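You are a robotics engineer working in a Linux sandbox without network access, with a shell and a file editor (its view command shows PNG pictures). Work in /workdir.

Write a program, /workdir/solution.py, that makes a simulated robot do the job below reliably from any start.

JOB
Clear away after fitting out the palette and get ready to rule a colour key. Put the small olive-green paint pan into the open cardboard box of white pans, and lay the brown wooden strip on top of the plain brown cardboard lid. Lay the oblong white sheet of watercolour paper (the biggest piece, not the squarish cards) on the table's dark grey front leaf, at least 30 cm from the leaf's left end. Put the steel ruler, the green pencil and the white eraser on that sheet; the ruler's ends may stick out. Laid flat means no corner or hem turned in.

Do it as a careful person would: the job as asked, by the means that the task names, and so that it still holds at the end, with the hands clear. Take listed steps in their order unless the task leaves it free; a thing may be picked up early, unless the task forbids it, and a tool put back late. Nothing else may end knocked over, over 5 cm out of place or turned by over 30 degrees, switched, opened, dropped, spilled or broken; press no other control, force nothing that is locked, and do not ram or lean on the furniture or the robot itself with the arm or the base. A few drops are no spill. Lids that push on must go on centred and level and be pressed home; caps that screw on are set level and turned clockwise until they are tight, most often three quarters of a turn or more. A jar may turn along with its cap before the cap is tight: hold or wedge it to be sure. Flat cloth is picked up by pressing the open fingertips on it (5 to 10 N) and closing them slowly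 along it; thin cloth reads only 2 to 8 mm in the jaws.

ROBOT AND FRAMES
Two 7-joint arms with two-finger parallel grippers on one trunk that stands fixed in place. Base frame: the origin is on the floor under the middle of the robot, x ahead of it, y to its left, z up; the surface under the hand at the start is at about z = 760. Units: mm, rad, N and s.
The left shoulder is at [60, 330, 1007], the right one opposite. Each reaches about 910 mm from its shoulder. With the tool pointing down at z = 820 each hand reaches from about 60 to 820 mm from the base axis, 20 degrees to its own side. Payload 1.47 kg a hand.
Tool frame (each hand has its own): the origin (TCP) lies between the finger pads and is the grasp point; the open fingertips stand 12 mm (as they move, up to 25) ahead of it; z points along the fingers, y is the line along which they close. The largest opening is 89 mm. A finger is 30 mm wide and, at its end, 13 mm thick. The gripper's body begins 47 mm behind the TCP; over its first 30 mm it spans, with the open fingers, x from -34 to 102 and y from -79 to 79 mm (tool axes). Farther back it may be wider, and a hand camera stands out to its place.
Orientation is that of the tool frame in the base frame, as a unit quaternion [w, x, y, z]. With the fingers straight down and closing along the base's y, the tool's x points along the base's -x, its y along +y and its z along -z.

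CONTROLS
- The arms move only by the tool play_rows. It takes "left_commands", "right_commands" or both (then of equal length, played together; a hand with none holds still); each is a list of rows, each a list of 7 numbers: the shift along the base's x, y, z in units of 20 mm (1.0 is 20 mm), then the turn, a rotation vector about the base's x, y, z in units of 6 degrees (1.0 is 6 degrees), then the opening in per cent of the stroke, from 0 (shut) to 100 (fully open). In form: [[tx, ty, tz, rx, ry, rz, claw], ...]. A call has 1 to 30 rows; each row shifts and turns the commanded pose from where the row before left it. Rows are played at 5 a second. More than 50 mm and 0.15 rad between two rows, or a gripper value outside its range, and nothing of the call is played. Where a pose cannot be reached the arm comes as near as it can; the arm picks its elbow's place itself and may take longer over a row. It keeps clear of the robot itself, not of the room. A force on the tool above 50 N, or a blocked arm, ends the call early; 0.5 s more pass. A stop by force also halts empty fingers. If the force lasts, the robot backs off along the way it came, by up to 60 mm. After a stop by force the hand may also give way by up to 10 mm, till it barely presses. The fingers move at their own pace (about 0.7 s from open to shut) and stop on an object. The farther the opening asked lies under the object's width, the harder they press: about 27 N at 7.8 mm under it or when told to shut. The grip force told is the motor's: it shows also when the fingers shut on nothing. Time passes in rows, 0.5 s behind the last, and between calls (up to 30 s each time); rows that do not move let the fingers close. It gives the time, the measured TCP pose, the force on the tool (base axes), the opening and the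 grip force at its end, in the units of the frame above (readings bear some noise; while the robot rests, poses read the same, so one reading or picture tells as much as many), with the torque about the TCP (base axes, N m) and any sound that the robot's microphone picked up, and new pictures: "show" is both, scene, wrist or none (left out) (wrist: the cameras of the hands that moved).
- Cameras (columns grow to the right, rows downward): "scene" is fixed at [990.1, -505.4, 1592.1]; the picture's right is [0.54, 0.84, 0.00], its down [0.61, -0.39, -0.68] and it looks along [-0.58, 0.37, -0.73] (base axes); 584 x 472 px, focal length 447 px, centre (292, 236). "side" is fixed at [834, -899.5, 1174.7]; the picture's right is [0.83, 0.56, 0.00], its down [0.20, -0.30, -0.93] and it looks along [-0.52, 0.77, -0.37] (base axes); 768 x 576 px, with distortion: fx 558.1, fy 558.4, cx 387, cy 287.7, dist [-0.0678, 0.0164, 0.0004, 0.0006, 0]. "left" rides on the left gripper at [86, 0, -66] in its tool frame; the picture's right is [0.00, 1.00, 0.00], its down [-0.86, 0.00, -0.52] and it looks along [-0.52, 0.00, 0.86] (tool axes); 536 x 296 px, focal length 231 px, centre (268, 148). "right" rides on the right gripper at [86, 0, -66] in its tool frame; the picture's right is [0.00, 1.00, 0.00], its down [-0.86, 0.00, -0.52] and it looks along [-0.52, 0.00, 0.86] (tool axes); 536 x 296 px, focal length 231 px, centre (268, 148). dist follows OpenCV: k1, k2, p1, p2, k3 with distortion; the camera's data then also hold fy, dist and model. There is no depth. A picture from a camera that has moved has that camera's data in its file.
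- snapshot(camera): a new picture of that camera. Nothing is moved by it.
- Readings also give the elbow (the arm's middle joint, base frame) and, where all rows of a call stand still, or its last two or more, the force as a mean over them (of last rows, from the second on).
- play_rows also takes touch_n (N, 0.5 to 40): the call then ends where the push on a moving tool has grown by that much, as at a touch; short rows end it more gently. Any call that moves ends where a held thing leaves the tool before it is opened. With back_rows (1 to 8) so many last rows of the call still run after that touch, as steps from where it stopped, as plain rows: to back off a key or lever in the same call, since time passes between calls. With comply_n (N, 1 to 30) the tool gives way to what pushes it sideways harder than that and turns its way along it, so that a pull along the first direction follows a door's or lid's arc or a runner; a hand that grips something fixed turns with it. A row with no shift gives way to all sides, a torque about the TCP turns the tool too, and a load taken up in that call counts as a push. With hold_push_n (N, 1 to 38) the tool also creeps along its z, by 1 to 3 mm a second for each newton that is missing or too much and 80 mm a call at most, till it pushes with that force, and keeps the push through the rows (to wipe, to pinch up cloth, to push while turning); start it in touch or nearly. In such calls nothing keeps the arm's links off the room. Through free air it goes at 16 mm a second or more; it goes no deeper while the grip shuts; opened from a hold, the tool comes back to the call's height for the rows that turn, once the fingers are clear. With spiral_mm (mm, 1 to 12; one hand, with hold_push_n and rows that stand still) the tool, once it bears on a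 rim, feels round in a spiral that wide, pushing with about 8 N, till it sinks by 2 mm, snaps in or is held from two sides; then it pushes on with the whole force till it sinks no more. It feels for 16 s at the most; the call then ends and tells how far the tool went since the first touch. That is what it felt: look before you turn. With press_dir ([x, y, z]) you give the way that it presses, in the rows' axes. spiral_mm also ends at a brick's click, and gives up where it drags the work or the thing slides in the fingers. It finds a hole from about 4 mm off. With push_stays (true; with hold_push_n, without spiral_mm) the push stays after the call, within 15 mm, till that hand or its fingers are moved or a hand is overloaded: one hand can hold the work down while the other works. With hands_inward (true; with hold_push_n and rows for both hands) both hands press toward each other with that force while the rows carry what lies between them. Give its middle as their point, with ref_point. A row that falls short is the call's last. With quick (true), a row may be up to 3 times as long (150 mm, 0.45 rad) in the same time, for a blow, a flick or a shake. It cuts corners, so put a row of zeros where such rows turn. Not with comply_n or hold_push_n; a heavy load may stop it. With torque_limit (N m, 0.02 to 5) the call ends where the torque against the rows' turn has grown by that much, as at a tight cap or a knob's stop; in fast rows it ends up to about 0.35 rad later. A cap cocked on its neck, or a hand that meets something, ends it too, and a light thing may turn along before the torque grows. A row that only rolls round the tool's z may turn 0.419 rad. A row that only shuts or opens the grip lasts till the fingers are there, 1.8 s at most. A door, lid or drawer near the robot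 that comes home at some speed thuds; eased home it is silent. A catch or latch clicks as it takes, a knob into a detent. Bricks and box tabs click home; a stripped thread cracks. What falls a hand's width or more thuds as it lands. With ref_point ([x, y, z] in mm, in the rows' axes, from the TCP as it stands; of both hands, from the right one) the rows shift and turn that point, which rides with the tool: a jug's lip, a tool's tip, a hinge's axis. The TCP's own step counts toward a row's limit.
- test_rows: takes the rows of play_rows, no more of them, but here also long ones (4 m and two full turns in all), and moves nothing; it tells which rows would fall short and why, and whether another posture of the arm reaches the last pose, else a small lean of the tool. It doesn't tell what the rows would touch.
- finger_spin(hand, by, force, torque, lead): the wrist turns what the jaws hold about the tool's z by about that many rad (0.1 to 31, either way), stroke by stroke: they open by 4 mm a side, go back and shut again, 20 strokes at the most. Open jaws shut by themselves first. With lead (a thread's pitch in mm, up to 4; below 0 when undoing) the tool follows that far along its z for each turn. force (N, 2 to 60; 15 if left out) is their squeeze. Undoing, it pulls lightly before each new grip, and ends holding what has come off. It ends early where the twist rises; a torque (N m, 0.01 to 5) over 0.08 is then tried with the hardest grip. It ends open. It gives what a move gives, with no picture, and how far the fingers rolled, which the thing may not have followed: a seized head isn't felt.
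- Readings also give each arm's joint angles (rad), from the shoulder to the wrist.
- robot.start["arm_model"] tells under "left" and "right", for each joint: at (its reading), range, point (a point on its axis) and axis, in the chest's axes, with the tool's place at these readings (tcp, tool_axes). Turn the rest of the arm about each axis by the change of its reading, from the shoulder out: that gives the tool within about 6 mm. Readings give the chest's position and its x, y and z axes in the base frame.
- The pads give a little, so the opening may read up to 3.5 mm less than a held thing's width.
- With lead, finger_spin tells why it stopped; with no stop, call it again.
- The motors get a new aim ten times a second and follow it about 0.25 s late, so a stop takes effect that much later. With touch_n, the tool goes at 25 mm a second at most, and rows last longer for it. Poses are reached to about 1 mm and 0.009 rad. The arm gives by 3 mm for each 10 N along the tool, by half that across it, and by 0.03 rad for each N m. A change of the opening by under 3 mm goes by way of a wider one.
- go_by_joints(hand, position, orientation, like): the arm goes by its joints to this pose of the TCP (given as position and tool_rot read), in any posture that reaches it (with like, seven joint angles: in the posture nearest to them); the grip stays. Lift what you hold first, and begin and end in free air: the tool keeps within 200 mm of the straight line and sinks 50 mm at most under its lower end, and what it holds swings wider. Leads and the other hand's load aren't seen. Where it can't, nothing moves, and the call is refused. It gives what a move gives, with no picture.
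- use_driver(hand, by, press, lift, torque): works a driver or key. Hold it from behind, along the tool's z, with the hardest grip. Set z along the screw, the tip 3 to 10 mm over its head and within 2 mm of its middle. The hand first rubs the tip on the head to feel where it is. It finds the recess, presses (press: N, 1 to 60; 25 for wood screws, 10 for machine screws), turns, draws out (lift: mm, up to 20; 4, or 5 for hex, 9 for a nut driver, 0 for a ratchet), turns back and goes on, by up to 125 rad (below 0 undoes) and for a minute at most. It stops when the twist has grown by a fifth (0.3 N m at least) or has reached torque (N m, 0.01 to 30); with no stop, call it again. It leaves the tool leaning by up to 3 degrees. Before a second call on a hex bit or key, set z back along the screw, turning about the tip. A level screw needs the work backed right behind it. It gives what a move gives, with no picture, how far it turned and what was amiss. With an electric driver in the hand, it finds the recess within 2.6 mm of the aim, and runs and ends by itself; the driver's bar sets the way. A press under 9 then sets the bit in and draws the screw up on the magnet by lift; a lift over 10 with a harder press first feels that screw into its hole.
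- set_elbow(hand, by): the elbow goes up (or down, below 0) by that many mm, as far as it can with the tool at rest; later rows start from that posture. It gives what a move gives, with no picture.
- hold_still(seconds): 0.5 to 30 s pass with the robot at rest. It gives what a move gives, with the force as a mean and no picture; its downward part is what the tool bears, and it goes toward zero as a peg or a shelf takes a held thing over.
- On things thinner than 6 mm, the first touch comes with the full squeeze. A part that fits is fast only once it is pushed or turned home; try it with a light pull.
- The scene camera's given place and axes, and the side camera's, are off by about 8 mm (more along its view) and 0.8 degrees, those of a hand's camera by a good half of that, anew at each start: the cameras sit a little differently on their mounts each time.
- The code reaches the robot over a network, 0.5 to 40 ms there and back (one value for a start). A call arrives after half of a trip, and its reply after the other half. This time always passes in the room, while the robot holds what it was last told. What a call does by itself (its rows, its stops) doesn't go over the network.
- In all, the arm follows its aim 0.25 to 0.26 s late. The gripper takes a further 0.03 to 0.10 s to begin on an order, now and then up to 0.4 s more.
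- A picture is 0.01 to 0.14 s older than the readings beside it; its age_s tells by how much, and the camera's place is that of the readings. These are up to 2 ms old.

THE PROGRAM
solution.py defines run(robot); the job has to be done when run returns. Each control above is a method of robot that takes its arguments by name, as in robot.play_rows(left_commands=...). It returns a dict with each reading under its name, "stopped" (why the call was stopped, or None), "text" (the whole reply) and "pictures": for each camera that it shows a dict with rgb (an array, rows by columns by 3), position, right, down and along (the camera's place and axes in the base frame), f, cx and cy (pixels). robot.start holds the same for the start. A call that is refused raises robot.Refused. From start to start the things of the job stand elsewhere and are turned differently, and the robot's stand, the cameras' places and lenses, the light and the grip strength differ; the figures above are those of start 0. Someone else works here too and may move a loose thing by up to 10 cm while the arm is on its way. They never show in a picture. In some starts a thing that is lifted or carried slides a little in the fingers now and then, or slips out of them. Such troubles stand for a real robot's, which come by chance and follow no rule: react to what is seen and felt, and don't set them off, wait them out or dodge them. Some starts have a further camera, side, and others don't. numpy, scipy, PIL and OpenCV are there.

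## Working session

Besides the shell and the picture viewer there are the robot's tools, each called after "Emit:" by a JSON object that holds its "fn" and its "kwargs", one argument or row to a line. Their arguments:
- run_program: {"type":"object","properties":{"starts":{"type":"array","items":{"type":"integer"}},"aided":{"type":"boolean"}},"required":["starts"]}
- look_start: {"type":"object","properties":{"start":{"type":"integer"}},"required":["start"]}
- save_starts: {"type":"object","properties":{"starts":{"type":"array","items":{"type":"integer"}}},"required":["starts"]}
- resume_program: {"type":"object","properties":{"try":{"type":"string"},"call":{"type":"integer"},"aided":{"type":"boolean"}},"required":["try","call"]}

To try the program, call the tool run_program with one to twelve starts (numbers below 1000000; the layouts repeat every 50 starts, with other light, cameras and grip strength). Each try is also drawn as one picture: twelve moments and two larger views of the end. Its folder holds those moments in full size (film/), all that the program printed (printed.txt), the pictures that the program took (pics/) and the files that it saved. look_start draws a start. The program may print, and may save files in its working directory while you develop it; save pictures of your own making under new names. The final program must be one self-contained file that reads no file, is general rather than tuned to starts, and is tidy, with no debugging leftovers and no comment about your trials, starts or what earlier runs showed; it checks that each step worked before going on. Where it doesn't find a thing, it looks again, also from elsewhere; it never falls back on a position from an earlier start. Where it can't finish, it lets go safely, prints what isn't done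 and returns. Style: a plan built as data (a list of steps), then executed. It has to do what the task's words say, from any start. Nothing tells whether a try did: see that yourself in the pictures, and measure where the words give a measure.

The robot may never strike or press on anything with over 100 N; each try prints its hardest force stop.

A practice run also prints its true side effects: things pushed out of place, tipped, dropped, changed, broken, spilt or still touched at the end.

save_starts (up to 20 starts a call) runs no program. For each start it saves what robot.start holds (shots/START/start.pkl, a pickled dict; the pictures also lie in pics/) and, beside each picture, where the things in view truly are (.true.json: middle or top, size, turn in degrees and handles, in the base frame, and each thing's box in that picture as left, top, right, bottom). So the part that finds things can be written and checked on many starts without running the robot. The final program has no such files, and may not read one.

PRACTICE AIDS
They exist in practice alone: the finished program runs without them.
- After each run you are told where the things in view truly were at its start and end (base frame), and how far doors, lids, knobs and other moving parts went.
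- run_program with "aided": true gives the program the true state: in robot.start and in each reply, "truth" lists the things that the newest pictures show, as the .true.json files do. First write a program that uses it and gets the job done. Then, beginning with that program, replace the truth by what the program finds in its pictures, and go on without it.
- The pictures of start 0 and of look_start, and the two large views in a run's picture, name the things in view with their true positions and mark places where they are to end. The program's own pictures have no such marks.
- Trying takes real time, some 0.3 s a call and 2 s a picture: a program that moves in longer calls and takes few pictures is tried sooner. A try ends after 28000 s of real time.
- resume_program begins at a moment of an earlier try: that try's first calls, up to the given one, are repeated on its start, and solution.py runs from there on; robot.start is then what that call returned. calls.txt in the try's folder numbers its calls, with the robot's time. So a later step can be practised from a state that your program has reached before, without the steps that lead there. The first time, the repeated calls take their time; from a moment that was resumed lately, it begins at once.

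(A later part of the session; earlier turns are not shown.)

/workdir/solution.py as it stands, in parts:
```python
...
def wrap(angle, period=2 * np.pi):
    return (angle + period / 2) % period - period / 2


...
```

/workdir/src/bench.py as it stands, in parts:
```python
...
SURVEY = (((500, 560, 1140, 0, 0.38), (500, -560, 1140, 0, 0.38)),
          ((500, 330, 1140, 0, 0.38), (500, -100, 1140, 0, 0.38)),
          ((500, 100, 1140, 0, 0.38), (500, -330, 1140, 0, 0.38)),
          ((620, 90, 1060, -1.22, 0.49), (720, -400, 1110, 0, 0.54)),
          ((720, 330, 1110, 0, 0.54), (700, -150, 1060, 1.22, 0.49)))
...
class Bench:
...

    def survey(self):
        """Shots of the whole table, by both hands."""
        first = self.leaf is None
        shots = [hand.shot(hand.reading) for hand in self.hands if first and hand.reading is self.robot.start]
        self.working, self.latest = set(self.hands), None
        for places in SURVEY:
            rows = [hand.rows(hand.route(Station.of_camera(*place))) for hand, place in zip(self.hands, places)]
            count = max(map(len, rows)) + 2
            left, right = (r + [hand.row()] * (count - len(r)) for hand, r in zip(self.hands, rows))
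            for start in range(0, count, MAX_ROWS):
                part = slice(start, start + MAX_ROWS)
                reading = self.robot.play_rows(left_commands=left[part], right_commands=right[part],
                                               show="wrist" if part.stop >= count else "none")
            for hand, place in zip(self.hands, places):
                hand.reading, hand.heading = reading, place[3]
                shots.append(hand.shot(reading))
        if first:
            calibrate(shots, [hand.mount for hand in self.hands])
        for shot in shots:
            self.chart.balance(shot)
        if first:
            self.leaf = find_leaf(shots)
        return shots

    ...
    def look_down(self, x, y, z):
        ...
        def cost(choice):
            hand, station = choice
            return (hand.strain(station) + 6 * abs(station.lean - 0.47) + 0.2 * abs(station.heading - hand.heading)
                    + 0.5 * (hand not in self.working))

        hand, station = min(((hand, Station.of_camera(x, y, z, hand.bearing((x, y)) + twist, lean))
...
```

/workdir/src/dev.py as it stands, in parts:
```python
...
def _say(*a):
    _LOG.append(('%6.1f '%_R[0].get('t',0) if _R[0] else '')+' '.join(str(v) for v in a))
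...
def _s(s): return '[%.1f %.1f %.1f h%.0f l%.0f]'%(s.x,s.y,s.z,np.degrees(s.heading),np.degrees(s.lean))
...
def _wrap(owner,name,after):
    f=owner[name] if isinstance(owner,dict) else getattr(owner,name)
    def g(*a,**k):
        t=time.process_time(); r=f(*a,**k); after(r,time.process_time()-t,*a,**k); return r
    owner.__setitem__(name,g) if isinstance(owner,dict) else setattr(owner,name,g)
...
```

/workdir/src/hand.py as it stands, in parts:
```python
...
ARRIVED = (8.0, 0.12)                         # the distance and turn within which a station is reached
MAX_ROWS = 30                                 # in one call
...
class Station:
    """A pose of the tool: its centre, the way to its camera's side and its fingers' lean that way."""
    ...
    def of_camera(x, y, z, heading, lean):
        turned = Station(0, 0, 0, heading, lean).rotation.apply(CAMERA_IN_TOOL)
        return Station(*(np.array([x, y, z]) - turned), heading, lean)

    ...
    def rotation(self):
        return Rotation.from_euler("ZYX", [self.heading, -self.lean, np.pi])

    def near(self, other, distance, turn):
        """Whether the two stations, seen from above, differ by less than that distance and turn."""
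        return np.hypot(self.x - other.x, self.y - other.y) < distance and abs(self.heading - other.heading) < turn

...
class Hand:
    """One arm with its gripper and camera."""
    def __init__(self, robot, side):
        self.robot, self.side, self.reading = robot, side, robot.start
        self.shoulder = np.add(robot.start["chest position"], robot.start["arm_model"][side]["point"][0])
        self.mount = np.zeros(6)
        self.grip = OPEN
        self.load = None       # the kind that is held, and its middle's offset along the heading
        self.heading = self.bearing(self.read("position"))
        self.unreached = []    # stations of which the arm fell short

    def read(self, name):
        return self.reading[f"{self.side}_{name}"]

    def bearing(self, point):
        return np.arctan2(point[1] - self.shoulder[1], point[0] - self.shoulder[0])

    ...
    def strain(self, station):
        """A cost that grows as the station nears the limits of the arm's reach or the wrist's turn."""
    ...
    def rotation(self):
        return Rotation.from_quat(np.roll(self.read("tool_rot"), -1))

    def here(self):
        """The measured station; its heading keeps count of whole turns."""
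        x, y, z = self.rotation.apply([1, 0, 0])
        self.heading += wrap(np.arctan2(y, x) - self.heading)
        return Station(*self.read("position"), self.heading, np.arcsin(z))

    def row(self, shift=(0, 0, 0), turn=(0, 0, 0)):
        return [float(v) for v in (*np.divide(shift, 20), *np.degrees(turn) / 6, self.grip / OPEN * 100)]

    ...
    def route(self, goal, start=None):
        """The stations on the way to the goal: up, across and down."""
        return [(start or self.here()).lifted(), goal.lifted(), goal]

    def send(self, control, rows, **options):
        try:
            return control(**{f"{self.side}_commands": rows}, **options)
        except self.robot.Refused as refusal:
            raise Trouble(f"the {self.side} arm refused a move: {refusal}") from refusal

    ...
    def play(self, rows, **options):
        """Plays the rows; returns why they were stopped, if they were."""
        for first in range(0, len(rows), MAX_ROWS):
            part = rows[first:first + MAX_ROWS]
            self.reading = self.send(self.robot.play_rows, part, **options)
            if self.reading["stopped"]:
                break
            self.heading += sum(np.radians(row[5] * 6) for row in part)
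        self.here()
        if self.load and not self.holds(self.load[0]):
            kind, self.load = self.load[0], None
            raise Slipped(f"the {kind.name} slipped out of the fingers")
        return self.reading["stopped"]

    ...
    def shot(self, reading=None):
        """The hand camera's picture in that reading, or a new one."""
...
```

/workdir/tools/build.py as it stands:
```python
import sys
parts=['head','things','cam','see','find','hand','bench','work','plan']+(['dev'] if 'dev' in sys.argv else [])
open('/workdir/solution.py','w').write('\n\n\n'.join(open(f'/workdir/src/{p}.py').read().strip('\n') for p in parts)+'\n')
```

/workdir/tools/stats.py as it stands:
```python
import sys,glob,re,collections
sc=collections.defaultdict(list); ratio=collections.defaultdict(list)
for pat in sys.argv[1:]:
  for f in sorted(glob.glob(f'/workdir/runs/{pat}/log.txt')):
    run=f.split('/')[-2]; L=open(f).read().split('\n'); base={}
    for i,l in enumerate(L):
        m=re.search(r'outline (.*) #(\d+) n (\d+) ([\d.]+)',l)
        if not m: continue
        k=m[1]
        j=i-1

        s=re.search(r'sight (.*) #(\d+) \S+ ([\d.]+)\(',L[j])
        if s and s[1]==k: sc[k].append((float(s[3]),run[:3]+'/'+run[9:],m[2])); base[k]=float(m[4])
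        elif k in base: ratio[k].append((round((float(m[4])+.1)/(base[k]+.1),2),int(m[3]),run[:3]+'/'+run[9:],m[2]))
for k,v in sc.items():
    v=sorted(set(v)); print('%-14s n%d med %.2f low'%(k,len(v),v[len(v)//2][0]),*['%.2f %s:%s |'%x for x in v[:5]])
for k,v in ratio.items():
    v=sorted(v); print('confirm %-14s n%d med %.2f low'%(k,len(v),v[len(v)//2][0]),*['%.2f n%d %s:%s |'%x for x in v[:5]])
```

```bash
cd /workdir; cp -r src exp/src_023; python3 - <<'E'
import re
def sub(p,a,b):
    s=open(p).read(); assert s.count(a)==1,(p,a,s.count(a)); open(p,'w').write(s.replace(a,b))
sub('src/hand.py','''        self.robot, self.side, self.reading = robot, side, robot.start
        self.shoulder = np.add(robot.start["chest position"], robot.start["arm_model"][side]["point"][0])
''','''        self.robot, self.side, self.reading = robot, side, robot.start
        model = robot.start["arm_model"][side]
        self.shoulder = np.add(robot.start["chest position"], model["point"][0])
        self.wrist_way = -np.sign(np.dot(model["axis"][-1], model["tool_axes"][2]))     # as it turns the heading
''')
sub('src/hand.py','''        self.heading = self.bearing(self.read("position"))
''','')
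sub('src/hand.py','''        """The measured station; its heading keeps count of whole turns."""
        x, y, z = self.rotation.apply([1, 0, 0])
        self.heading += wrap(np.arctan2(y, x) - self.heading)
        return Station(*self.read("position"), self.heading, np.arcsin(z))
''','''        """The measured station; the wrist's reading tells the whole turns of its heading."""
        x, y, z = self.rotation.apply([1, 0, 0])
        rough = self.bearing(self.read("position")) + self.wrist_way * self.read("joint angles")[-1]
        return Station(*self.read("position"), rough + wrap(np.arctan2(y, x) - rough), np.arcsin(z))
''')
sub('src/hand.py','''            part = rows[first:first + MAX_ROWS]
            self.reading = self.send(self.robot.play_rows, part, **options)
            if self.reading["stopped"]:
                break
            self.heading += sum(np.radians(row[5] * 6) for row in part)
        self.here()
''','''            self.reading = self.send(self.robot.play_rows, rows[first:first + MAX_ROWS], **options)
            if self.reading["stopped"]:
                break
''')
sub('src/bench.py','''    def survey(self):
        """Shots of the whole table, by both hands."""
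        first = self.leaf is None
        shots = [hand.shot(hand.reading) for hand in self.hands if first and hand.reading is self.robot.start]
        self.working, self.latest = set(self.hands), None
        for places in SURVEY:
            rows = [hand.rows(hand.route(Station.of_camera(*place))) for hand, place in zip(self.hands, places)]
            count = max(map(len, rows)) + 2
            left, right = (r + [hand.row()] * (count - len(r)) for hand, r in zip(self.hands, rows))
            for start in range(0, count, MAX_ROWS):
                part = slice(start, start + MAX_ROWS)
                reading = self.robot.play_rows(left_commands=left[part], right_commands=right[part],
                                               show="wrist" if part.stop >= count else "none")
            for hand, place in zip(self.hands, places):
                hand.reading, hand.heading = reading, place[3]
                shots.append(hand.shot(reading))
''','''    def move_both(self, stations):
        """Moves both hands at once; where that is stopped, each goes on by itself as far as it can."""
        self.working = set(self.hands)
        rows = [hand.rows(hand.route(station)) for hand, station in zip(self.hands, stations)]
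        count = max(map(len, rows)) + 2
        left, right = (own + [hand.row()] * (count - len(own)) for hand, own in zip(self.hands, rows))
        for first in range(0, count, MAX_ROWS):
            part = slice(first, first + MAX_ROWS)
            reading = self.robot.play_rows(left_commands=left[part], right_commands=right[part])
            for hand in self.hands:
                hand.reading = reading
            if reading["stopped"]:
                for hand, station in zip(self.hands, stations):
                    hand.play(hand.rows(hand.route(station)) + [hand.row()] * 2)
                return

    def survey(self):
        """Shots of the whole table, by both hands."""
        first, self.latest = self.leaf is None, None
        shots = [hand.shot(hand.reading) for hand in self.hands if first and hand.reading is self.robot.start]
        for places in SURVEY:
            self.move_both([Station.of_camera(*place) for place in places])
            shots += [hand.shot() for hand in self.hands]
''')
sub('src/bench.py','''            return (hand.strain(station) + 6 * abs(station.lean - 0.47) + 0.2 * abs(station.heading - hand.heading)
                    + 0.5 * (hand not in self.working))
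''','''            turn = abs(station.heading - hand.here().heading)
            return hand.strain(station) + 6 * abs(station.lean - 0.47) + 0.2 * turn + 0.5 * (hand not in self.working)
''')
E
cat >> src/dev.py <<'E'
_here=Hand.here; _ERR=[0.0]
def _h(self):
    s=_here(self); e=abs(s.heading-self.bearing(s.at)-self.wrist_way*self.read('joint angles')[-1])
    if e>_ERR[0]+0.1: _ERR[0]=e; _say('WRISTERR %.2f'%e,self.side,_s(s),np.round(self.read('joint angles'),2))
    return s
Hand.here=_h
def _mb(r,t,self,st):
    for h,s in zip(self.hands,st):
        if not h.here().near(s,*ARRIVED): _say('UNREACHED both',h.side,_s(s),_s(h.here()),h.reading['stopped'])
_wrap(Bench,'move_both',_mb)
E
python3 tools/build.py dev; python3 -c "import ast;ast.parse(open('solution.py').read())"; awk 'length>120{print FILENAME": "FNR}' src/{head,things,cam,see,find,hand,bench,work,plan}.py
```

```text
(no output)
```

Emit:
{"fn": "run_program", "kwargs": {
  "starts": [86,87,186,82,84,85,127,128,129,130]
}}

```text
start 86: the program ran to its end; ended at 357 s after 206 calls; force stops 0; side effects: none; picture: runs/025_start86/film.png
truly, at the start (base frame, mm): full pan middle [283.0, -260.0, 765.0], turned -102.0 degrees; cardboard box middle [636.0, -436.0, 779.0], turned 10.0 degrees; wooden strip middle [585.0, -175.0, 767.0], turned 88.0 degrees; cardboard box lid middle [690.0, -130.0, 772.0], turned -90.0 degrees; watercolour paper sheet middle [695.0, 150.0, 760.0]; table front leaf top [391.0, -200.0, 760.0], turned -90.0 degrees; steel ruler middle [550.0, 220.0, 761.0], turned -68.0 degrees; pencil middle [353.0, 281.0, 764.0], turned -27.0 degrees; eraser middle [299.0, 11.0, 766.0], turned -30.0 degrees; full pan middle [594.0, -411.0, 779.0], turned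 11.0 degrees; half pan middle [600.0, -423.0, 789.0], turned 94.0 degrees; full pan middle [606.0, -443.0, 789.0], turned 103.0 degrees; full pan middle [599.0, -441.0, 779.0], turned 11.0 degrees; full pan middle [616.0, -422.0, 779.0], turned 11.0 degrees; full pan middle [618.0, -404.0, 769.0], turned 12.0 degrees; full pan middle [635.0, -420.0, 779.0], turned 11.0 degrees
truly, at the end (base frame, mm): full pan middle [648.0, -416.0, 789.0], turned -80.0 degrees; cardboard box middle [636.0, -436.0, 779.0], turned 10.0 degrees; wooden strip middle [691.0, -131.0, 787.0], turned 40.0 degrees; cardboard box lid middle [690.0, -130.0, 772.0], turned -90.0 degrees; watercolour paper sheet middle [391.0, 149.0, 760.0]; table front leaf top [391.0, -200.0, 760.0], turned -90.0 degrees; steel ruler middle [391.0, 151.0, 762.0], turned -90.0 degrees; pencil middle [353.0, 148.0, 764.0], turned -90.0 degrees; eraser middle [430.0, 150.0, 766.0], turned -90.0 degrees; half pan middle [600.0, -423.0, 789.0], turned 94.0 degrees; full pan middle [606.0, -443.0, 789.0], turned 103.0 degrees; full pan middle [599.0, -441.0, 779.0], turned 11.0 degrees; full pan middle [594.0, -411.0, 779.0], turned 11.0 degrees; half pan middle [620.0, -462.0, 789.0], turned 12.0 degrees; full pan middle [630.0, -480.0, 789.0], turned 102.0 degrees; sponge middle [606.0, 427.0, 776.0]
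truly, parts that move: kitchen scale tare button slides from 0 (shut) to 2 (open) mm: -0 at the start, -0 to -0 on the way, -0 at the end; paper tin lid turns from 0 (shut) to 150 (open) degrees: -0 at the start, -0 to -0 on the way, -0 at the end
357 All done.

start 87: the program ran to its end; ended at 354 s after 208 calls; force stops 0; side effects: none; picture: runs/025_start87/film.png
truly, at the start (base frame, mm): full pan middle [576.0, -328.0, 765.0], turned 28.0 degrees; cardboard box middle [715.0, -367.0, 779.0], turned 17.0 degrees; wooden strip middle [621.0, -135.0, 767.0], turned 43.0 degrees; cardboard box lid middle [740.0, -130.0, 772.0], turned -90.0 degrees; watercolour paper sheet middle [745.0, 150.0, 760.0]; table front leaf top [441.0, -200.0, 760.0], turned -90.0 degrees; steel ruler middle [610.0, 150.0, 761.0], turned -90.0 degrees; pencil middle [356.0, 355.0, 764.0], turned -111.0 degrees; eraser middle [548.0, 193.0, 766.0], turned -131.0 degrees
truly, at the end (base frame, mm): full pan middle [729.0, -345.0, 788.0], turned 107.0 degrees; cardboard box middle [715.0, -367.0, 779.0], turned 17.0 degrees; wooden strip middle [740.0, -129.0, 787.0], turned 32.0 degrees; cardboard box lid middle [740.0, -130.0, 772.0], turned -90.0 degrees; watercolour paper sheet middle [445.0, 147.0, 760.0]; table front leaf top [441.0, -200.0, 760.0], turned -90.0 degrees; steel ruler middle [442.0, 145.0, 762.0], turned -96.0 degrees; pencil middle [482.0, 143.0, 764.0], turned -94.0 degrees; eraser middle [409.0, 176.0, 766.0], turned -94.0 degrees; kitchen scale tare button middle [614.0, 495.0, 779.0], slid to -0.0 (shut 0.0, open 2.0); sponge middle [656.0, 427.0, 776.0]; half pan middle [678.0, -358.0, 789.0], turned 100.0 degrees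; full pan middle [686.0, -377.0, 789.0], turned 109.0 degrees; full pan middle [670.0, -347.0, 779.0], turned 17.0 degrees; full pan middle [693.0, -412.0, 769.0], turned 18.0 degrees; half pan middle [702.0, -394.0, 789.0], turned 19.0 degrees
truly, parts that move: kitchen scale tare button slides from 0 (shut) to 2 (open) mm: -0 at the start, -0 to -0 on the way, -0 at the end; paper tin lid turns from 0 (shut) to 150 (open) degrees: -0 at the start, -0 to -0 on the way, -0 at the end
354 All done.

start 186: the program ran to its end; ended at 358 s after 206 calls; force stops 0; side effects: none; picture: runs/025_start186/film.png
truly, at the start (base frame, mm): full pan middle [283.0, -260.0, 765.0], turned -102.0 degrees; cardboard box middle [636.0, -436.0, 779.0], turned 10.0 degrees; wooden strip middle [585.0, -175.0, 767.0], turned 88.0 degrees; cardboard box lid middle [690.0, -130.0, 772.0], turned -90.0 degrees; watercolour paper sheet middle [695.0, 150.0, 760.0]; table front leaf top [391.0, -200.0, 760.0], turned -90.0 degrees; steel ruler middle [550.0, 220.0, 761.0], turned -68.0 degrees; pencil middle [353.0, 281.0, 764.0], turned -27.0 degrees; eraser middle [299.0, 11.0, 766.0], turned -30.0 degrees; half pan middle [600.0, -423.0, 789.0], turned 94.0 degrees; full pan middle [594.0, -411.0, 779.0], turned 11.0 degrees; full pan middle [618.0, -404.0, 769.0], turned 12.0 degrees; full pan middle [606.0, -443.0, 789.0], turned 103.0 degrees; full pan middle [616.0, -422.0, 779.0], turned 11.0 degrees; full pan middle [635.0, -420.0, 779.0], turned 11.0 degrees; full pan middle [641.0, -400.0, 769.0], turned 12.0 degrees
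truly, at the end (base frame, mm): full pan middle [648.0, -414.0, 789.0], turned -80.0 degrees; cardboard box middle [636.0, -436.0, 779.0], turned 10.0 degrees; wooden strip middle [693.0, -131.0, 787.0], turned 40.0 degrees; cardboard box lid middle [690.0, -130.0, 772.0], turned -90.0 degrees; watercolour paper sheet middle [392.0, 149.0, 760.0]; table front leaf top [391.0, -200.0, 760.0], turned -90.0 degrees; steel ruler middle [392.0, 148.0, 762.0], turned -90.0 degrees; pencil middle [355.0, 147.0, 764.0], turned -90.0 degrees; eraser middle [432.0, 149.0, 766.0], turned -91.0 degrees; half pan middle [600.0, -423.0, 789.0], turned 94.0 degrees; full pan middle [606.0, -443.0, 789.0], turned 103.0 degrees; full pan middle [594.0, -411.0, 779.0], turned 11.0 degrees; half pan middle [620.0, -462.0, 789.0], turned 12.0 degrees; full pan middle [630.0, -480.0, 789.0], turned 102.0 degrees; sponge middle [606.0, 427.0, 776.0]; half pan middle [620.0, -453.0, 779.0], turned 11.0 degrees
truly, parts that move: kitchen scale tare button slides from 0 (shut) to 2 (open) mm: -0 at the start, -0 to -0 on the way, -0 at the end; paper tin lid turns from 0 (shut) to 150 (open) degrees: -0 at the start, -0 to -0 on the way, -0 at the end
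358 All done.

start 82: the program ran to its end; ended at 376 s after 219 calls; force stops 0; side effects: none; picture: runs/025_start82/film.png
truly, at the start (base frame, mm): full pan middle [485.0, -498.0, 765.0], turned -143.0 degrees; cardboard box middle [661.0, -245.0, 779.0], turned -157.0 degrees; wooden strip middle [572.0, -76.0, 767.0], turned 59.0 degrees; cardboard box lid middle [680.0, -46.0, 772.0], turned 90.0 degrees; watercolour paper sheet middle [695.0, 200.0, 760.0]; table front leaf top [391.0, -150.0, 760.0], turned -90.0 degrees; steel ruler middle [560.0, 200.0, 761.0], turned -90.0 degrees; pencil middle [514.0, 13.0, 764.0], turned 95.0 degrees; eraser middle [457.0, 123.0, 766.0], turned -122.0 degrees; full pan middle [622.0, -228.0, 789.0], turned -64.0 degrees; half pan middle [614.0, -218.0, 779.0], turned -66.0 degrees; full pan middle [615.0, -227.0, 769.0], turned -158.0 degrees; full pan middle [631.0, -237.0, 779.0], turned -156.0 degrees; half pan middle [631.0, -209.0, 779.0], turned -66.0 degrees; full pan middle [629.0, -259.0, 769.0], turned -158.0 degrees; full pan middle [642.0, -268.0, 779.0], turned -156.0 degrees
truly, at the end (base frame, mm): full pan middle [655.0, -258.0, 789.0], turned -67.0 degrees; cardboard box middle [661.0, -245.0, 779.0], turned -157.0 degrees; wooden strip middle [681.0, -45.0, 787.0], turned 40.0 degrees; cardboard box lid middle [680.0, -46.0, 772.0], turned 90.0 degrees; watercolour paper sheet middle [392.0, 224.0, 760.0]; table front leaf top [391.0, -150.0, 760.0], turned -90.0 degrees; steel ruler middle [393.0, 224.0, 762.0], turned -90.0 degrees; pencil middle [354.0, 226.0, 764.0], turned 90.0 degrees; eraser middle [432.0, 224.0, 766.0], turned -90.0 degrees; sponge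 middle [606.0, 477.0, 776.0]; kitchen scale middle [650.0, 600.0, 769.0], turned -90.0 degrees; paint tube middle [700.0, -524.0, 769.0], turned -87.0 degrees; paint tube middle [704.0, -556.0, 769.0], turned -90.0 degrees; paint tube middle [702.0, -583.0, 769.0], turned -89.0 degrees; full pan middle [643.0, -291.0, 769.0], turned -155.0 degrees; paint tube middle [707.0, -608.0, 769.0], turned -86.0 degrees
truly, parts that move: kitchen scale tare button slides from 0 (shut) to 2 (open) mm: -0 at the start, -0 to -0 on the way, -0 at the end; mixing flap turns from 0 (shut) to 184 (open) degrees: 184 at the start, 184 to 184 on the way, 184 at the end; pan rack spring tab turns from -5 (shut) to 12 (open) degrees: -1.3 at the start, -1.3 to -1.3 on the way, -1.3 at the end; pan rack spring tab turns from -5 (shut) to 12 (open) degrees: -1.3 at the start, -1.3 to -1.3 on the way, -1.3 at the end; pan rack spring tab turns from -5 (shut) to 12 (open) degrees: -1.3 at the start, -1.3 to -1.3 on the way, -1.3 at the end; paper tin lid turns from 0 (shut) to 150 (open) degrees: -0 at the start, -0 to -0 on the way, -0 at the end
103 wooden strip on the cardboard lid: the fingers met something beside the wooden strip
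376 All done.

start 84: the program ran to its end; ended at 378 s after 219 calls; force stops 0; side effects: none; picture: runs/025_start84/film.png
truly, at the start (base frame, mm): full pan middle [395.0, -517.0, 765.0], turned 99.0 degrees; cardboard box middle [657.0, -336.0, 779.0], turned -106.0 degrees; wooden strip middle [607.0, -68.0, 767.0], turned -67.0 degrees; cardboard box lid middle [740.0, -105.0, 772.0], turned 86.0 degrees; watercolour paper sheet middle [745.0, 200.0, 760.0]; table front leaf top [441.0, -150.0, 760.0], turned -90.0 degrees; steel ruler middle [600.0, 314.0, 761.0], turned 178.0 degrees; pencil middle [494.0, 30.0, 764.0], turned 118.0 degrees; eraser middle [403.0, 166.0, 766.0], turned -78.0 degrees; full pan middle [621.0, -312.0, 789.0], turned -14.0 degrees; full pan middle [618.0, -313.0, 779.0], turned -15.0 degrees; half pan middle [610.0, -337.0, 779.0], turned -15.0 degrees; half pan middle [641.0, -310.0, 789.0], turned -103.0 degrees; half pan middle [606.0, -356.0, 779.0], turned -15.0 degrees; full pan middle [619.0, -356.0, 789.0], turned -13.0 degrees; half pan middle [649.0, -315.0, 779.0], turned -105.0 degrees
truly, at the end (base frame, mm): full pan middle [668.0, -354.0, 789.0], turned 165.0 degrees; cardboard box middle [657.0, -336.0, 779.0], turned -106.0 degrees; wooden strip middle [741.0, -105.0, 787.0], turned -153.0 degrees; cardboard box lid middle [740.0, -105.0, 772.0], turned 86.0 degrees; watercolour paper sheet middle [441.0, 200.0, 760.0]; table front leaf top [441.0, -150.0, 760.0], turned -90.0 degrees; steel ruler middle [442.0, 199.0, 762.0], turned -89.0 degrees; pencil middle [404.0, 201.0, 764.0], turned 91.0 degrees; eraser middle [479.0, 199.0, 766.0], turned 91.0 degrees; half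 pan middle [606.0, -356.0, 779.0], turned -15.0 degrees; full pan middle [619.0, -356.0, 789.0], turned -13.0 degrees; sponge middle [656.0, 477.0, 776.0]; half pan middle [610.0, -337.0, 779.0], turned -15.0 degrees; full pan middle [632.0, -354.0, 779.0], turned -105.0 degrees; full pan middle [621.0, -312.0, 789.0], turned -14.0 degrees; full pan middle [618.0, -313.0, 779.0], turned -15.0 degrees
truly, parts that move: kitchen scale tare button slides from 0 (shut) to 2 (open) mm: -0 at the start, -0 to -0 on the way, -0 at the end; paper tin lid turns from 0 (shut) to 150 (open) degrees: -0 at the start, -0 to -0 on the way, -0 at the end
378 All done.

start 85: the program ran to its end; ended at 351 s after 207 calls; force stops 0; side effects: none; picture: runs/025_start85/film.png
truly, at the start (base frame, mm): full pan middle [486.0, -484.0, 765.0], turned -87.0 degrees; cardboard box middle [630.0, -287.0, 779.0], turned 99.0 degrees; wooden strip middle [624.0, -127.0, 767.0], turned 0.0 degrees; cardboard box lid middle [690.0, -30.0, 772.0], turned -90.0 degrees; watercolour paper sheet middle [695.0, 250.0, 760.0]; table front leaf top [391.0, -100.0, 760.0], turned -90.0 degrees; steel ruler middle [559.0, 227.0, 762.0], turned 88.0 degrees; pencil middle [365.0, 302.0, 764.0], turned -124.0 degrees; eraser middle [438.0, 26.0, 766.0], turned 80.0 degrees; full pan middle [590.0, -259.0, 769.0], turned 100.0 degrees; half pan middle [616.0, -323.0, 789.0], turned -177.0 degrees; full pan middle [613.0, -287.0, 779.0], turned 99.0 degrees; full pan middle [613.0, -263.0, 779.0], turned 99.0 degrees; full pan middle [594.0, -282.0, 769.0], turned 101.0 degrees; full pan middle [604.0, -329.0, 779.0], turned 99.0 degrees; full pan middle [597.0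, -304.0, 769.0], turned 101.0 degrees
truly, at the end (base frame, mm): full pan middle [609.0, -271.0, 789.0], turned -170.0 degrees; cardboard box middle [630.0, -287.0, 779.0], turned 99.0 degrees; wooden strip middle [690.0, -30.0, 787.0], turned 32.0 degrees; cardboard box lid middle [690.0, -30.0, 772.0], turned -90.0 degrees; watercolour paper sheet middle [393.0, 250.0, 760.0]; table front leaf top [391.0, -100.0, 760.0], turned -90.0 degrees; steel ruler middle [392.0, 251.0, 762.0], turned 90.0 degrees; pencil middle [422.0, 250.0, 764.0], turned 90.0 degrees; eraser middle [353.0, 225.0, 766.0], turned 90.0 degrees; sponge middle [606.0, 527.0, 776.0]; full pan middle [604.0, -329.0, 779.0], turned 99.0 degrees; half pan middle [616.0, -323.0, 789.0], turned -177.0 degrees; full pan middle [597.0, -304.0, 769.0], turned 101.0 degrees; full pan middle [616.0, -307.0, 779.0], turned 99.0 degrees; full pan middle [636.0, -318.0, 789.0], turned -169.0 degrees; full pan middle [613.0, -287.0, 779.0], turned 99.0 degrees
truly, parts that move: kitchen scale tare button slides from 0 (shut) to 2 (open) mm: -0 at the start, -0 to -0 on the way, -0 at the end; paper tin lid turns from 0 (shut) to 150 (open) degrees: -0 at the start, -0 to -0 on the way, -0 at the end
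258 pencil on the sheet: the pencil slipped out of the fingers
351 All done.

start 127: the program ran to its end; ended at 402 s after 235 calls; force stops 0; side effects: none; picture: runs/025_start127/film.png
truly, at the start (base frame, mm): full pan middle [502.0, -51.0, 765.0], turned -6.0 degrees; cardboard box middle [701.0, -227.0, 779.0], turned -32.0 degrees; wooden strip middle [685.0, -50.0, 767.0], turned -90.0 degrees; cardboard box lid middle [790.0, -30.0, 772.0], turned -90.0 degrees; watercolour paper sheet middle [795.0, 250.0, 760.0]; table front leaf top [491.0, -100.0, 760.0], turned -90.0 degrees; steel ruler middle [677.0, 282.0, 761.0], turned -90.0 degrees; pencil middle [626.0, 152.0, 764.0], turned -98.0 degrees; eraser middle [492.0, 141.0, 766.0], turned 54.0 degrees; full pan middle [674.0, -212.0, 789.0], turned 60.0 degrees; half pan middle [683.0, -193.0, 789.0], turned 52.0 degrees; full pan middle [670.0, -206.0, 779.0], turned -32.0 degrees; half pan middle [672.0, -235.0, 789.0], turned -30.0 degrees; full pan middle [686.0, -180.0, 779.0], turned -32.0 degrees; full pan middle [653.0, -240.0, 769.0], turned -31.0 degrees; full pan middle [667.0, -255.0, 789.0], turned 59.0 degrees
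truly, at the end (base frame, mm): full pan middle [722.0, -220.0, 789.0], turned -122.0 degrees; cardboard box middle [701.0, -227.0, 779.0], turned -32.0 degrees; wooden strip middle [790.0, -29.0, 787.0], turned -148.0 degrees; cardboard box lid middle [790.0, -30.0, 772.0], turned -90.0 degrees; watercolour paper sheet middle [489.0, 251.0, 760.0]; table front leaf top [491.0, -100.0, 760.0], turned -90.0 degrees; steel ruler middle [488.0, 250.0, 762.0], turned -88.0 degrees; pencil middle [527.0, 255.0, 764.0], turned 92.0 degrees; eraser middle [450.0, 248.0, 766.0], turned -88.0 degrees; sponge middle [706.0, 527.0, 776.0]; full pan middle [667.0, -255.0, 789.0], turned 59.0 degrees
truly, parts that move: kitchen scale tare button slides from 0 (shut) to 2 (open) mm: -0 at the start, -0 to -0 on the way, -0 at the end; paper tin lid turns from 0 (shut) to 150 (open) degrees: -0 at the start, -0 to -0 on the way, -0 at the end
169 sheet on the front leaf: the pencil is no longer where it was seen
402 All done.

start 128: the program ran to its end; ended at 389 s after 223 calls; force stops 0; side effects: none; picture: runs/025_start128/film.png
truly, at the start (base frame, mm): full pan middle [511.0, -437.0, 765.0], turned 171.0 degrees; cardboard box middle [670.0, -314.0, 779.0], turned -69.0 degrees; wooden strip middle [635.0, -100.0, 767.0], turned -90.0 degrees; cardboard box lid middle [727.0, -53.0, 772.0], turned 156.0 degrees; watercolour paper sheet middle [745.0, 200.0, 760.0]; table front leaf top [441.0, -150.0, 760.0], turned -90.0 degrees; steel ruler middle [610.0, 200.0, 761.0], turned -90.0 degrees; pencil middle [384.0, 141.0, 764.0], turned -139.0 degrees; eraser middle [478.0, 369.0, 766.0], turned -130.0 degrees; full pan middle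 [626.0, -316.0, 789.0], turned 22.0 degrees; full pan middle [625.0, -319.0, 779.0], turned 21.0 degrees; half pan middle [642.0, -303.0, 789.0], turned -67.0 degrees; full pan middle [624.0, -296.0, 769.0], turned -68.0 degrees; full pan middle [658.0, -286.0, 789.0], turned 23.0 degrees; half pan middle [651.0, -302.0, 779.0], turned -69.0 degrees; half pan middle [633.0, -342.0, 779.0], turned 21.0 degrees
truly, at the end (base frame, mm): full pan middle [685.0, -321.0, 789.0], turned -159.0 degrees; cardboard box middle [670.0, -314.0, 779.0], turned -69.0 degrees; wooden strip middle [727.0, -53.0, 787.0], turned -154.0 degrees; cardboard box lid middle [727.0, -53.0, 772.0], turned 156.0 degrees; watercolour paper sheet middle [441.0, 200.0, 760.0]; table front leaf top [441.0, -150.0, 760.0], turned -90.0 degrees; steel ruler middle [440.0, 199.0, 762.0], turned -91.0 degrees; pencil middle [478.0, 199.0, 764.0], turned -90.0 degrees; eraser middle [401.0, 202.0, 766.0], turned -91.0 degrees; sponge middle [656.0, 477.0, 776.0]; half pan middle [633.0, -342.0, 779.0], turned 21.0 degrees; full pan middle [626.0, -316.0, 789.0], turned 22.0 degrees; full pan middle [651.0, -353.0, 789.0], turned 23.0 degrees; full pan middle [625.0, -319.0, 779.0], turned 21.0 degrees; full pan middle [661.0, -343.0, 779.0], turned -69.0 degrees; half pan middle [642.0, -303.0, 789.0], turned -67.0 degrees
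truly, parts that move: kitchen scale tare button slides from 0 (shut) to 2 (open) mm: -0 at the start, -0 to -0 on the way, -0 at the end; paper tin lid turns from 0 (shut) to 150 (open) degrees: -0 at the start, -0 to -0 on the way, -0 at the end
156 sheet on the front leaf: the ruler slipped out of the fingers
389 All done.

start 129: the program ran to its end; ended at 370 s after 223 calls; force stops 0; side effects: none; picture: runs/025_start129/film.png
truly, at the start (base frame, mm): full pan middle [563.0, -149.0, 765.0], turned 40.0 degrees; cardboard box middle [642.0, -402.0, 779.0], turned 76.0 degrees; wooden strip middle [775.0, -227.0, 767.0], turned -173.0 degrees; cardboard box lid middle [721.0, -113.0, 772.0], turned 88.0 degrees; watercolour paper sheet middle [745.0, 200.0, 760.0]; table front leaf top [441.0, -150.0, 760.0], turned -90.0 degrees; steel ruler middle [597.0, 173.0, 761.0], turned -101.0 degrees; pencil middle [407.0, 19.0, 764.0], turned -106.0 degrees; eraser middle [369.0, 309.0, 766.0], turned -95.0 degrees; full pan middle [616.0, -360.0, 769.0], turned 78.0 degrees; full pan middle [610.0, -383.0, 769.0], turned 78.0 degrees; full pan middle [605.0, -405.0, 769.0], turned 78.0 degrees; half pan middle [615.0, -430.0, 789.0], turned 160.0 degrees; full pan middle [626.0, -396.0, 779.0], turned 77.0 degrees; full pan middle [602.0, -431.0, 779.0], turned 77.0 degrees; full pan middle [635.0, -374.0, 779.0], turned 77.0 degrees
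truly, at the end (base frame, mm): full pan middle [628.0, -382.0, 789.0], turned -13.0 degrees; cardboard box middle [642.0, -402.0, 779.0], turned 76.0 degrees; wooden strip middle [719.0, -113.0, 787.0], turned -151.0 degrees; cardboard box lid middle [721.0, -113.0, 772.0], turned 88.0 degrees; watercolour paper sheet middle [446.0, 201.0, 760.0]; table front leaf top [441.0, -150.0, 760.0], turned -90.0 degrees; steel ruler middle [446.0, 200.0, 762.0], turned -91.0 degrees; pencil middle [407.0, 199.0, 764.0], turned -91.0 degrees; eraser middle [479.0, 200.0, 766.0], turned -90.0 degrees; full pan middle [602.0, -431.0, 779.0], turned 77.0 degrees; half pan middle [615.0, -430.0, 789.0], turned 160.0 degrees; full pan middle [605.0, -405.0, 769.0], turned 78.0 degrees; full pan middle [636.0, -433.0, 789.0], turned 169.0 degrees; full pan middle [621.0, -415.0, 779.0], turned 77.0 degrees; full pan middle [632.0, -438.0, 779.0], turned 77.0 degrees; full pan middle [626.0, -396.0, 779.0], turned 77.0 degrees
truly, parts that move: kitchen scale tare button slides from 0 (shut) to 2 (open) mm: -0 at the start, -0 to -0 on the way, -0 at the end; paper tin lid turns from 0 (shut) to 150 (open) degrees: -0 at the start, -0 to -0 on the way, -0 at the end; pan rack spring tab turns from -5 (shut) to 12 (open) degrees: -1.3 at the start, -1.3 to -1.3 on the way, -1.3 at the end; pan rack spring tab turns from -5 (shut) to 12 (open) degrees: -1.3 at the start, -1.3 to -1.3 on the way, -1.3 at the end; pan rack spring tab turns from -5 (shut) to 12 (open) degrees: -1.3 at the start, -1.3 to -1.3 on the way, -1.3 at the end
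370 All done.

start 130: the program ran to its end; ended at 371 s after 212 calls; force stops 0; side effects: none; picture: runs/025_start130/film.png
truly, at the start (base frame, mm): full pan middle [346.0, -397.0, 765.0], turned -4.0 degrees; cardboard box middle [624.0, -307.0, 779.0], turned 175.0 degrees; wooden strip middle [637.0, -192.0, 767.0], turned -43.0 degrees; cardboard box lid middle [621.0, -75.0, 772.0], turned 178.0 degrees; watercolour paper sheet middle [695.0, 250.0, 760.0]; table front leaf top [391.0, -100.0, 760.0], turned -90.0 degrees; steel ruler middle [566.0, 270.0, 761.0], turned 105.0 degrees; pencil middle [366.0, 86.0, 764.0], turned 134.0 degrees; eraser middle [423.0, 333.0, 766.0], turned 140.0 degrees; full pan middle [597.0, -274.0, 789.0], turned -92.0 degrees; half pan middle [595.0, -261.0, 779.0], turned -94.0 degrees; full pan middle [601.0, -286.0, 779.0], turned 176.0 degrees; half pan middle [614.0, -261.0, 779.0], turned -94.0 degrees; full pan middle [589.0, -305.0, 769.0], turned 174.0 degrees; full pan middle [597.0, -318.0, 779.0], turned 176.0 degrees; full pan middle [641.0, -267.0, 789.0], turned -93.0 degrees
truly, at the end (base frame, mm): full pan middle [608.0, -314.0, 789.0], turned 86.0 degrees; cardboard box middle [624.0, -307.0, 779.0], turned 175.0 degrees; wooden strip middle [621.0, -75.0, 787.0], turned -52.0 degrees; cardboard box lid middle [621.0, -75.0, 772.0], turned 178.0 degrees; watercolour paper sheet middle [391.0, 299.0, 760.0]; table front leaf top [391.0, -100.0, 760.0], turned -90.0 degrees; steel ruler middle [390.0, 298.0, 762.0], turned 91.0 degrees; pencil middle [429.0, 301.0, 764.0], turned 90.0 degrees; eraser middle [352.0, 273.0, 766.0], turned 90.0 degrees; sponge middle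 [606.0, 527.0, 776.0]; full pan middle [587.0, -340.0, 769.0], turned 177.0 degrees; full pan middle [597.0, -318.0, 779.0], turned 176.0 degrees; full pan middle [610.0, -341.0, 769.0], turned 177.0 degrees; full pan middle [620.0, -323.0, 779.0], turned 176.0 degrees; full pan middle [633.0, -343.0, 769.0], turned 177.0 degrees; full pan middle [601.0, -286.0, 779.0], turned 176.0 degrees
truly, parts that move: kitchen scale tare button slides from 0 (shut) to 2 (open) mm: -0 at the start, -0 to -0 on the way, -0 at the end; paper tin lid turns from 0 (shut) to 150 (open) degrees: -0 at the start, -0 to -0 on the way, -0 at the end
371 All done.
```

```bash
cd /workdir; for d in runs/025_*; do echo $d; grep WRISTERR $d/log.txt | tail -2 | cut -c1-170; grep -h "UNREACHED\|unreachable" $d/log.txt | head -3; head -5 $d/calls.txt | tr '\n' ';'; echo; done; python3 tools/stats.py '025_*' | tail -40
```

```text
runs/025_start127
 180.0 WRISTERR 0.61 left [577.9 147.8 873.9 h6 l27] [ 0.25  0.19  0.1   2.24 -0.68  0.35  1.04]
 236.7 WRISTERR 1.01 left [447.3 -24.9 822.7 h-18 l27] [ 0.08  0.32  0.66  2.28 -1.2   0.38  1.44]
1 6.3 s play_rows;2 6.3 s snapshot;3 6.4 s snapshot;4 9.7 s play_rows;5 9.7 s snapshot;
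runs/025_start128
  56.5 WRISTERR 1.06 right [468.0 -444.6 820.2 h10 l27] [ 0.19  0.   -0.39  2.63  1.18  0.17 -1.51]
 317.7 WRISTERR 1.18 left [425.0 458.2 825.1 h-7 l27] [-1.14 -0.18  0.87  2.73  1.34  0.31 -1.63]
1 6.0 s play_rows;2 6.1 s snapshot;3 6.2 s snapshot;4 9.5 s play_rows;5 9.6 s snapshot;
runs/025_start129
 198.5 WRISTERR 0.76 left [380.6 418.7 793.0 h45 l0] [ 1.14 -0.75 -1.51  2.65 -1.06  0.9   1.27]
 206.7 WRISTERR 1.00 left [376.9 371.3 825.0 h84 l27] [ 1.02 -0.32 -0.92  2.72 -0.98  0.92  2.34]
 157.0   unreachable
 157.0   unreachable
1 6.3 s play_rows;2 6.3 s snapshot;3 6.4 s snapshot;4 9.8 s play_rows;5 9.8 s snapshot;
runs/025_start130
  52.8 WRISTERR 0.62 right [583.9 -323.9 880.2 h25 l27] [ 0.28  0.11 -0.28  2.33  0.7   0.35 -1.05]
 192.7 WRISTERR 1.05 left [404.0 526.4 824.0 h4 l27] [-0.3  -0.09 -0.14  2.73  1.16  0.16 -1.49]
 222.8   unreachable
 222.8   unreachable
 222.8   unreachable
1 6.0 s play_rows;2 6.1 s snapshot;3 6.1 s snapshot;4 9.5 s play_rows;5 9.5 s snapshot;
runs/025_start186
 251.4 WRISTERR 0.93 left [363.2 457.2 832.8 h-90 l0] [ 1.06 -1.42 -1.34  2.59 -1.29  1.56 -1.04]
 353.3 WRISTERR 1.03 left [388.4 132.2 824.2 h20 l27] [ 1.33 -0.13 -0.69  2.68 -1.08  0.54  1.92]
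1 6.1 s play_rows;2 6.1 s snapshot;3 6.2 s snapshot;4 9.5 s play_rows;5 9.5 s snapshot;
runs/025_start82
  52.9 WRISTERR 0.60 right [621.8 -267.2 882.2 h31 l27] [ 0.34  0.22 -0.26  2.17  0.68  0.42 -1.03]
  56.8 WRISTERR 1.06 right [438.1 -497.2 822.3 h1 l27] [ 0.16 -0.04 -0.5   2.67  1.17  0.16 -1.5 ]
1 6.1 s play_rows;2 6.1 s snapshot;3 6.2 s snapshot;4 9.6 s play_rows;5 9.6 s snapshot;
runs/025_start84
  52.8 WRISTERR 0.62 right [615.0 -355.3 880.8 h22 l27] [ 0.25  0.2  -0.31  2.21  0.72  0.39 -1.06]
  56.8 WRISTERR 0.78 right [350.2 -530.4 821.5 h17 l27] [-0.03 -0.26 -0.71  2.82  0.71  0.36 -1.68]
1 6.3 s play_rows;2 6.3 s snapshot;3 6.3 s snapshot;4 9.7 s play_rows;5 9.7 s snapshot;
runs/025_start85
WRISTERR 0.55 right [433.2 -250.9 1104.2 h180 l0] [ 1.61 -0.74 -0.92  1.93 -0.57  1.69 -2.38]
  56.0 WRISTERR 0.95 right [439.0 -484.2 824.7 h3 l27] [ 0.47 -0.09 -0.8   2.7   1.03  0.13 -1.4 ]
1 6.2 s play_rows;2 6.2 s snapshot;3 6.2 s snapshot;4 9.6 s play_rows;5 9.6 s snapshot;
runs/025_start86
 136.7 WRISTERR 0.88 left [307.0 58.1 822.0 h-98 l27] [ 1.31 -0.18 -0.58  2.76  0.84  0.4  -1.76]
 353.1 WRISTERR 1.02 left [385.7 137.2 826.0 h20 l27] [ 1.38 -0.16 -0.75  2.69 -1.08  0.56  1.91]
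1 6.0 s play_rows;2 6.0 s snapshot;3 6.0 s snapshot;4 9.4 s play_rows;5 9.4 s snapshot;
runs/025_start87
 311.9 WRISTERR 1.10 left [434.8 143.8 879.2 h-1 l27] [ 1.97 -1.13 -1.29  2.6  -1.59  1.29  1.54]
 316.1 WRISTERR 1.25 left [364.4 160.8 824.9 h22 l27] [ 2.04 -0.97 -1.32  2.74 -1.54  1.34  2.14]
1 6.1 s play_rows;2 6.1 s snapshot;3 6.1 s snapshot;4 9.5 s play_rows;5 9.5 s snapshot;
box of pans    n40 med 0.54 low 0.43 025/130:57 | 0.47 025/130:20 | 0.48 025/128:19 | 0.48 025/130:15 | 0.49 025/129:59 |
olive pan      n30 med 0.64 low 0.49 025/127:13 | 0.54 025/85:13 | 0.56 025/87:58 | 0.57 025/84:13 | 0.57 025/87:19 |
cardboard lid  n31 med 0.68 low 0.60 025/86:58 | 0.62 025/128:62 | 0.62 025/129:60 | 0.62 025/85:57 | 0.63 025/129:24 |
wooden strip   n31 med 0.79 low 0.71 025/86:58 | 0.75 025/128:62 | 0.76 025/129:60 | 0.77 025/130:58 | 0.77 025/85:57 |
sheet          n115 med 0.62 low 0.41 025/85:54 | 0.42 025/85:48 | 0.44 025/85:60 | 0.46 025/130:64 | 0.47 025/85:58 |
ruler          n95 med 0.69 low 0.57 025/85:40 | 0.58 025/87:37 | 0.59 025/85:26 | 0.59 025/86:62 | 0.59 025/87:31 |
pencil         n80 med 0.77 low 0.61 025/85:27 | 0.64 025/130:42 | 0.65 025/84:27 | 0.67 025/130:28 | 0.68 025/128:27 |
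eraser         n49 med 0.82 low 0.49 025/86:56 | 0.51 025/85:64 | 0.53 025/186:56 | 0.54 025/130:65 | 0.54 025/186:65 |
confirm olive pan      n10 med 0.91 low 0.75 n64 025/186:17 | 0.79 n61 025/86:17 | 0.83 n64 025/130:18 | 0.83 n64 025/84:17 | 0.85 n64 025/85:17 |
confirm box of pans    n10 med 0.96 low 0.75 n37 025/86:18 | 0.75 n40 025/128:18 | 0.75 n40 025/87:18 | 0.81 n38 025/127:18 | 0.82 n38 025/186:18 |
confirm wooden strip   n11 med 0.99 low 0.97 n64 025/130:23 | 0.98 n64 025/82:26 | 0.99 n61 025/86:22 | 0.99 n62 025/84:22 | 0.99 n64 025/82:22 |
confirm cardboard lid  n10 med 0.99 low 0.98 n36 025/84:23 | 0.99 n29 025/127:23 | 0.99 n35 025/87:23 | 0.99 n37 025/129:23 | 0.99 n37 025/82:27 |
confirm ruler          n20 med 0.96 low 0.92 n24 025/127:45 | 0.92 n26 025/84:39 | 0.92 n26 025/86:29 | 0.94 n24 025/129:29 | 0.94 n24 025/130:38 |
confirm pencil         n18 med 0.99 low 0.27 n64 025/127:31 | 0.87 n57 025/82:47 | 0.92 n64 025/129:31 | 0.96 n57 025/85:43 | 0.97 n64 025/128:34 |
confirm eraser         n17 med 0.96 low 0.90 n64 025/129:53 | 0.90 n64 025/84:53 | 0.92 n64 025/128:36 | 0.92 n64 025/82:35 | 0.94 n64 025/127:39 |
confirm sheet          n39 med 1.00 low 0.94 n46 025/127:42 | 0.97 n27 025/87:39 | 0.97 n28 025/84:40 | 0.98 n26 025/87:45 | 0.98 n28 025/129:40 |
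```

```bash
cd /workdir; grep -n -B22 -A26 "PRINT wooden" runs/025_start82/log.txt | cut -c1-190
```

```text
31-  82.5     play r 21 {'touch_n': 3.0} [656.7 -256.5 810.8 h23 l-0] o19.3/11 ff20 fz0.8 stopped in row 8 (right hand): the force on the tool changed by as much as was asked; the 
32-  82.5   touch -0.2
33-  83.2     play r 1  [656.1 -257.7 810.6 h23 l-0] o19.3/11 ff21 fz1.2 
34-  84.5     play r 3  [656.1 -257.7 810.6 h23 l-0] o26.0/26 ff0 fz-0.3 
35-  85.7     play r 3  [656.2 -258.0 835.9 h23 l-0] o26.0/26 ff0 fz0.8 
36-  87.8 sight box of pans #19 0.7s 0.55(661.3 -245.2 112.9° z760) 0.54(661.4 -245.3 113.2° z760)
37-  87.8   outline box of pans #19 n 64 0.77
38-  87.8 sight olive pan #19 0.2s 0.64(655.0 -258.9 24.8° z784) 0.64(655.0 -258.9 204.7° z784)
39-  87.8   outline olive pan #19 n 64 0.70
40-  87.8 level 784.0
41-  90.7 sight cardboard lid #20 0.6s 0.85(681.0 -46.1 179.8° z760) 0.85(681.0 -46.0 179.8° z760)
42-  90.7   outline cardboard lid #20 n 64 0.83
43-  93.2 sight wooden strip #21 0.3s 0.88(572.7 -76.6 59.3° z760) 0.87(572.5 -76.8 59.5° z760)
44-  93.2   outline wooden strip #21 n 64 0.86
45-  93.2 transfer wooden strip right open 29 off -0 [572.7 -76.6 786.4 h59 l6] [681.0 -46.1 806.4 h40 l6] (681.0 -46.1 219.9° z780) 0.2s
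46-  96.8     play r 10  [574.0 -74.2 830.0 h60 l6] o28.6/29 ff0 fz-0.3 
47-  96.8   outline wooden strip #22 n 64 0.85
48- 100.1     play r 12 {'touch_n': 3.0} [572.2 -77.7 796.1 h59 l6] o28.6/29 ff0 fz0.2 stopped in row 12 (right hand): the force on the tool changed by as much as was asked; the
49- 100.1   touch 9.7
50- 100.8     play r 1  [572.2 -77.7 796.1 h59 l6] o28.6/29 ff0 fz-0.3 
51- 102.1     play r 3  [572.2 -77.7 796.1 h59 l6] o35.7/36 ff0 fz-0.5 
52- 103.3     play r 3  [573.5 -76.0 834.8 h59 l6] o36.0/36 ff0 fz-0.2 
53: 103.3 PRINT wooden strip on the cardboard lid: the fingers met something beside the wooden strip
54- 105.2 sight cardboard lid #23 0.5s 0.85(680.8 -46.1 0.0° z760) 0.85(680.7 -46.1 179.8° z760)
55- 105.2   outline cardboard lid #23 n 64 0.83
56- 107.6 sight wooden strip #24 0.3s 0.37(582.3 -6.9 61.9° z760) 0.37(582.3 -6.9 61.7° z760)
57- 110.0 sight wooden strip #25 0.2s 0.87(583.1 -7.3 60.8° z760) 0.87(583.5 -6.9 60.9° z760)
58- 110.0   outline wooden strip #25 n 64 0.86
59- 110.0 transfer wooden strip right open 29 off -0 [583.1 -7.3 786.4 h61 l6] [680.8 -46.1 806.4 h40 l6] (680.8 -46.1 40.1° z780) 0.2s
60- 113.2     play r 9  [582.4 -6.8 832.1 h61 l6] o29.3/29 ff0 fz0.5 
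61- 113.2   outline wooden strip #26 n 64 0.84
62- 116.0     play r 11 {'touch_n': 3.0} [585.2 -7.1 793.1 h61 l6] o29.3/29 ff0 fz0.9 
63- 117.9     play r 11 {'touch_n': 3.0} [581.8 -7.6 788.3 h61 l5] o29.3/29 ff0 fz0.6 stopped in row 7 (right hand): the force on the tool changed by as much as was asked; the 
64- 117.9   touch 1.9
65- 118.6     play r 1  [582.1 -7.6 790.3 h61 l5] o29.3/29 ff0 fz-0.1 
66- 120.0     play r 3  [582.1 -7.6 790.3 h61 l5] o15.3/7 ff21 fz-0.3 
67- 122.1     play r 8  [681.6 -45.8 834.8 h40 l6] o15.0/7 ff21 fz-0.5 
68- 122.1   outline cardboard lid #27 n 37 0.82
69- 123.9     play r 6 {'touch_n': 3.0} [679.2 -47.2 818.8 h40 l6] o15.0/7 ff21 fz-0.3 
70- 126.5     play r 12 {'touch_n': 3.0} [679.9 -46.0 810.0 h40 l6] o15.0/7 ff21 fz1.2 stopped in row 10 (right hand): the force on the tool changed by as much as was asked; the
71- 126.5   touch -0.3
72- 127.3     play r 1  [679.9 -46.0 810.9 h40 l6] o15.0/7 ff21 fz0.0 
73- 128.8     play r 3  [680.6 -46.5 811.0 h40 l6] o21.9/22 ff0 fz0.4 
74- 129.9     play r 3  [680.6 -47.1 834.5 h40 l6] o21.9/22 ff0 fz-0.6 
75- 131.9 sight cardboard lid #28 0.5s 0.67(680.8 -46.4 -0.2° z760) 0.67(680.8 -46.1 0.0° z760)
76- 131.9   outline cardboard lid #28 n 64 0.83
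77- 131.9 sight wooden strip #28 0.2s 0.79(681.5 -45.7 40.0° z780) 0.79(681.4 -45.5 40.1° z780)
78- 131.9   outline wooden strip #28 n 64 0.77
79- 139.6 sight sheet #29 0.9s 0.77(695.1 199.7 91.9° z760) 0.77(695.2 199.7 91.8° z760)
```

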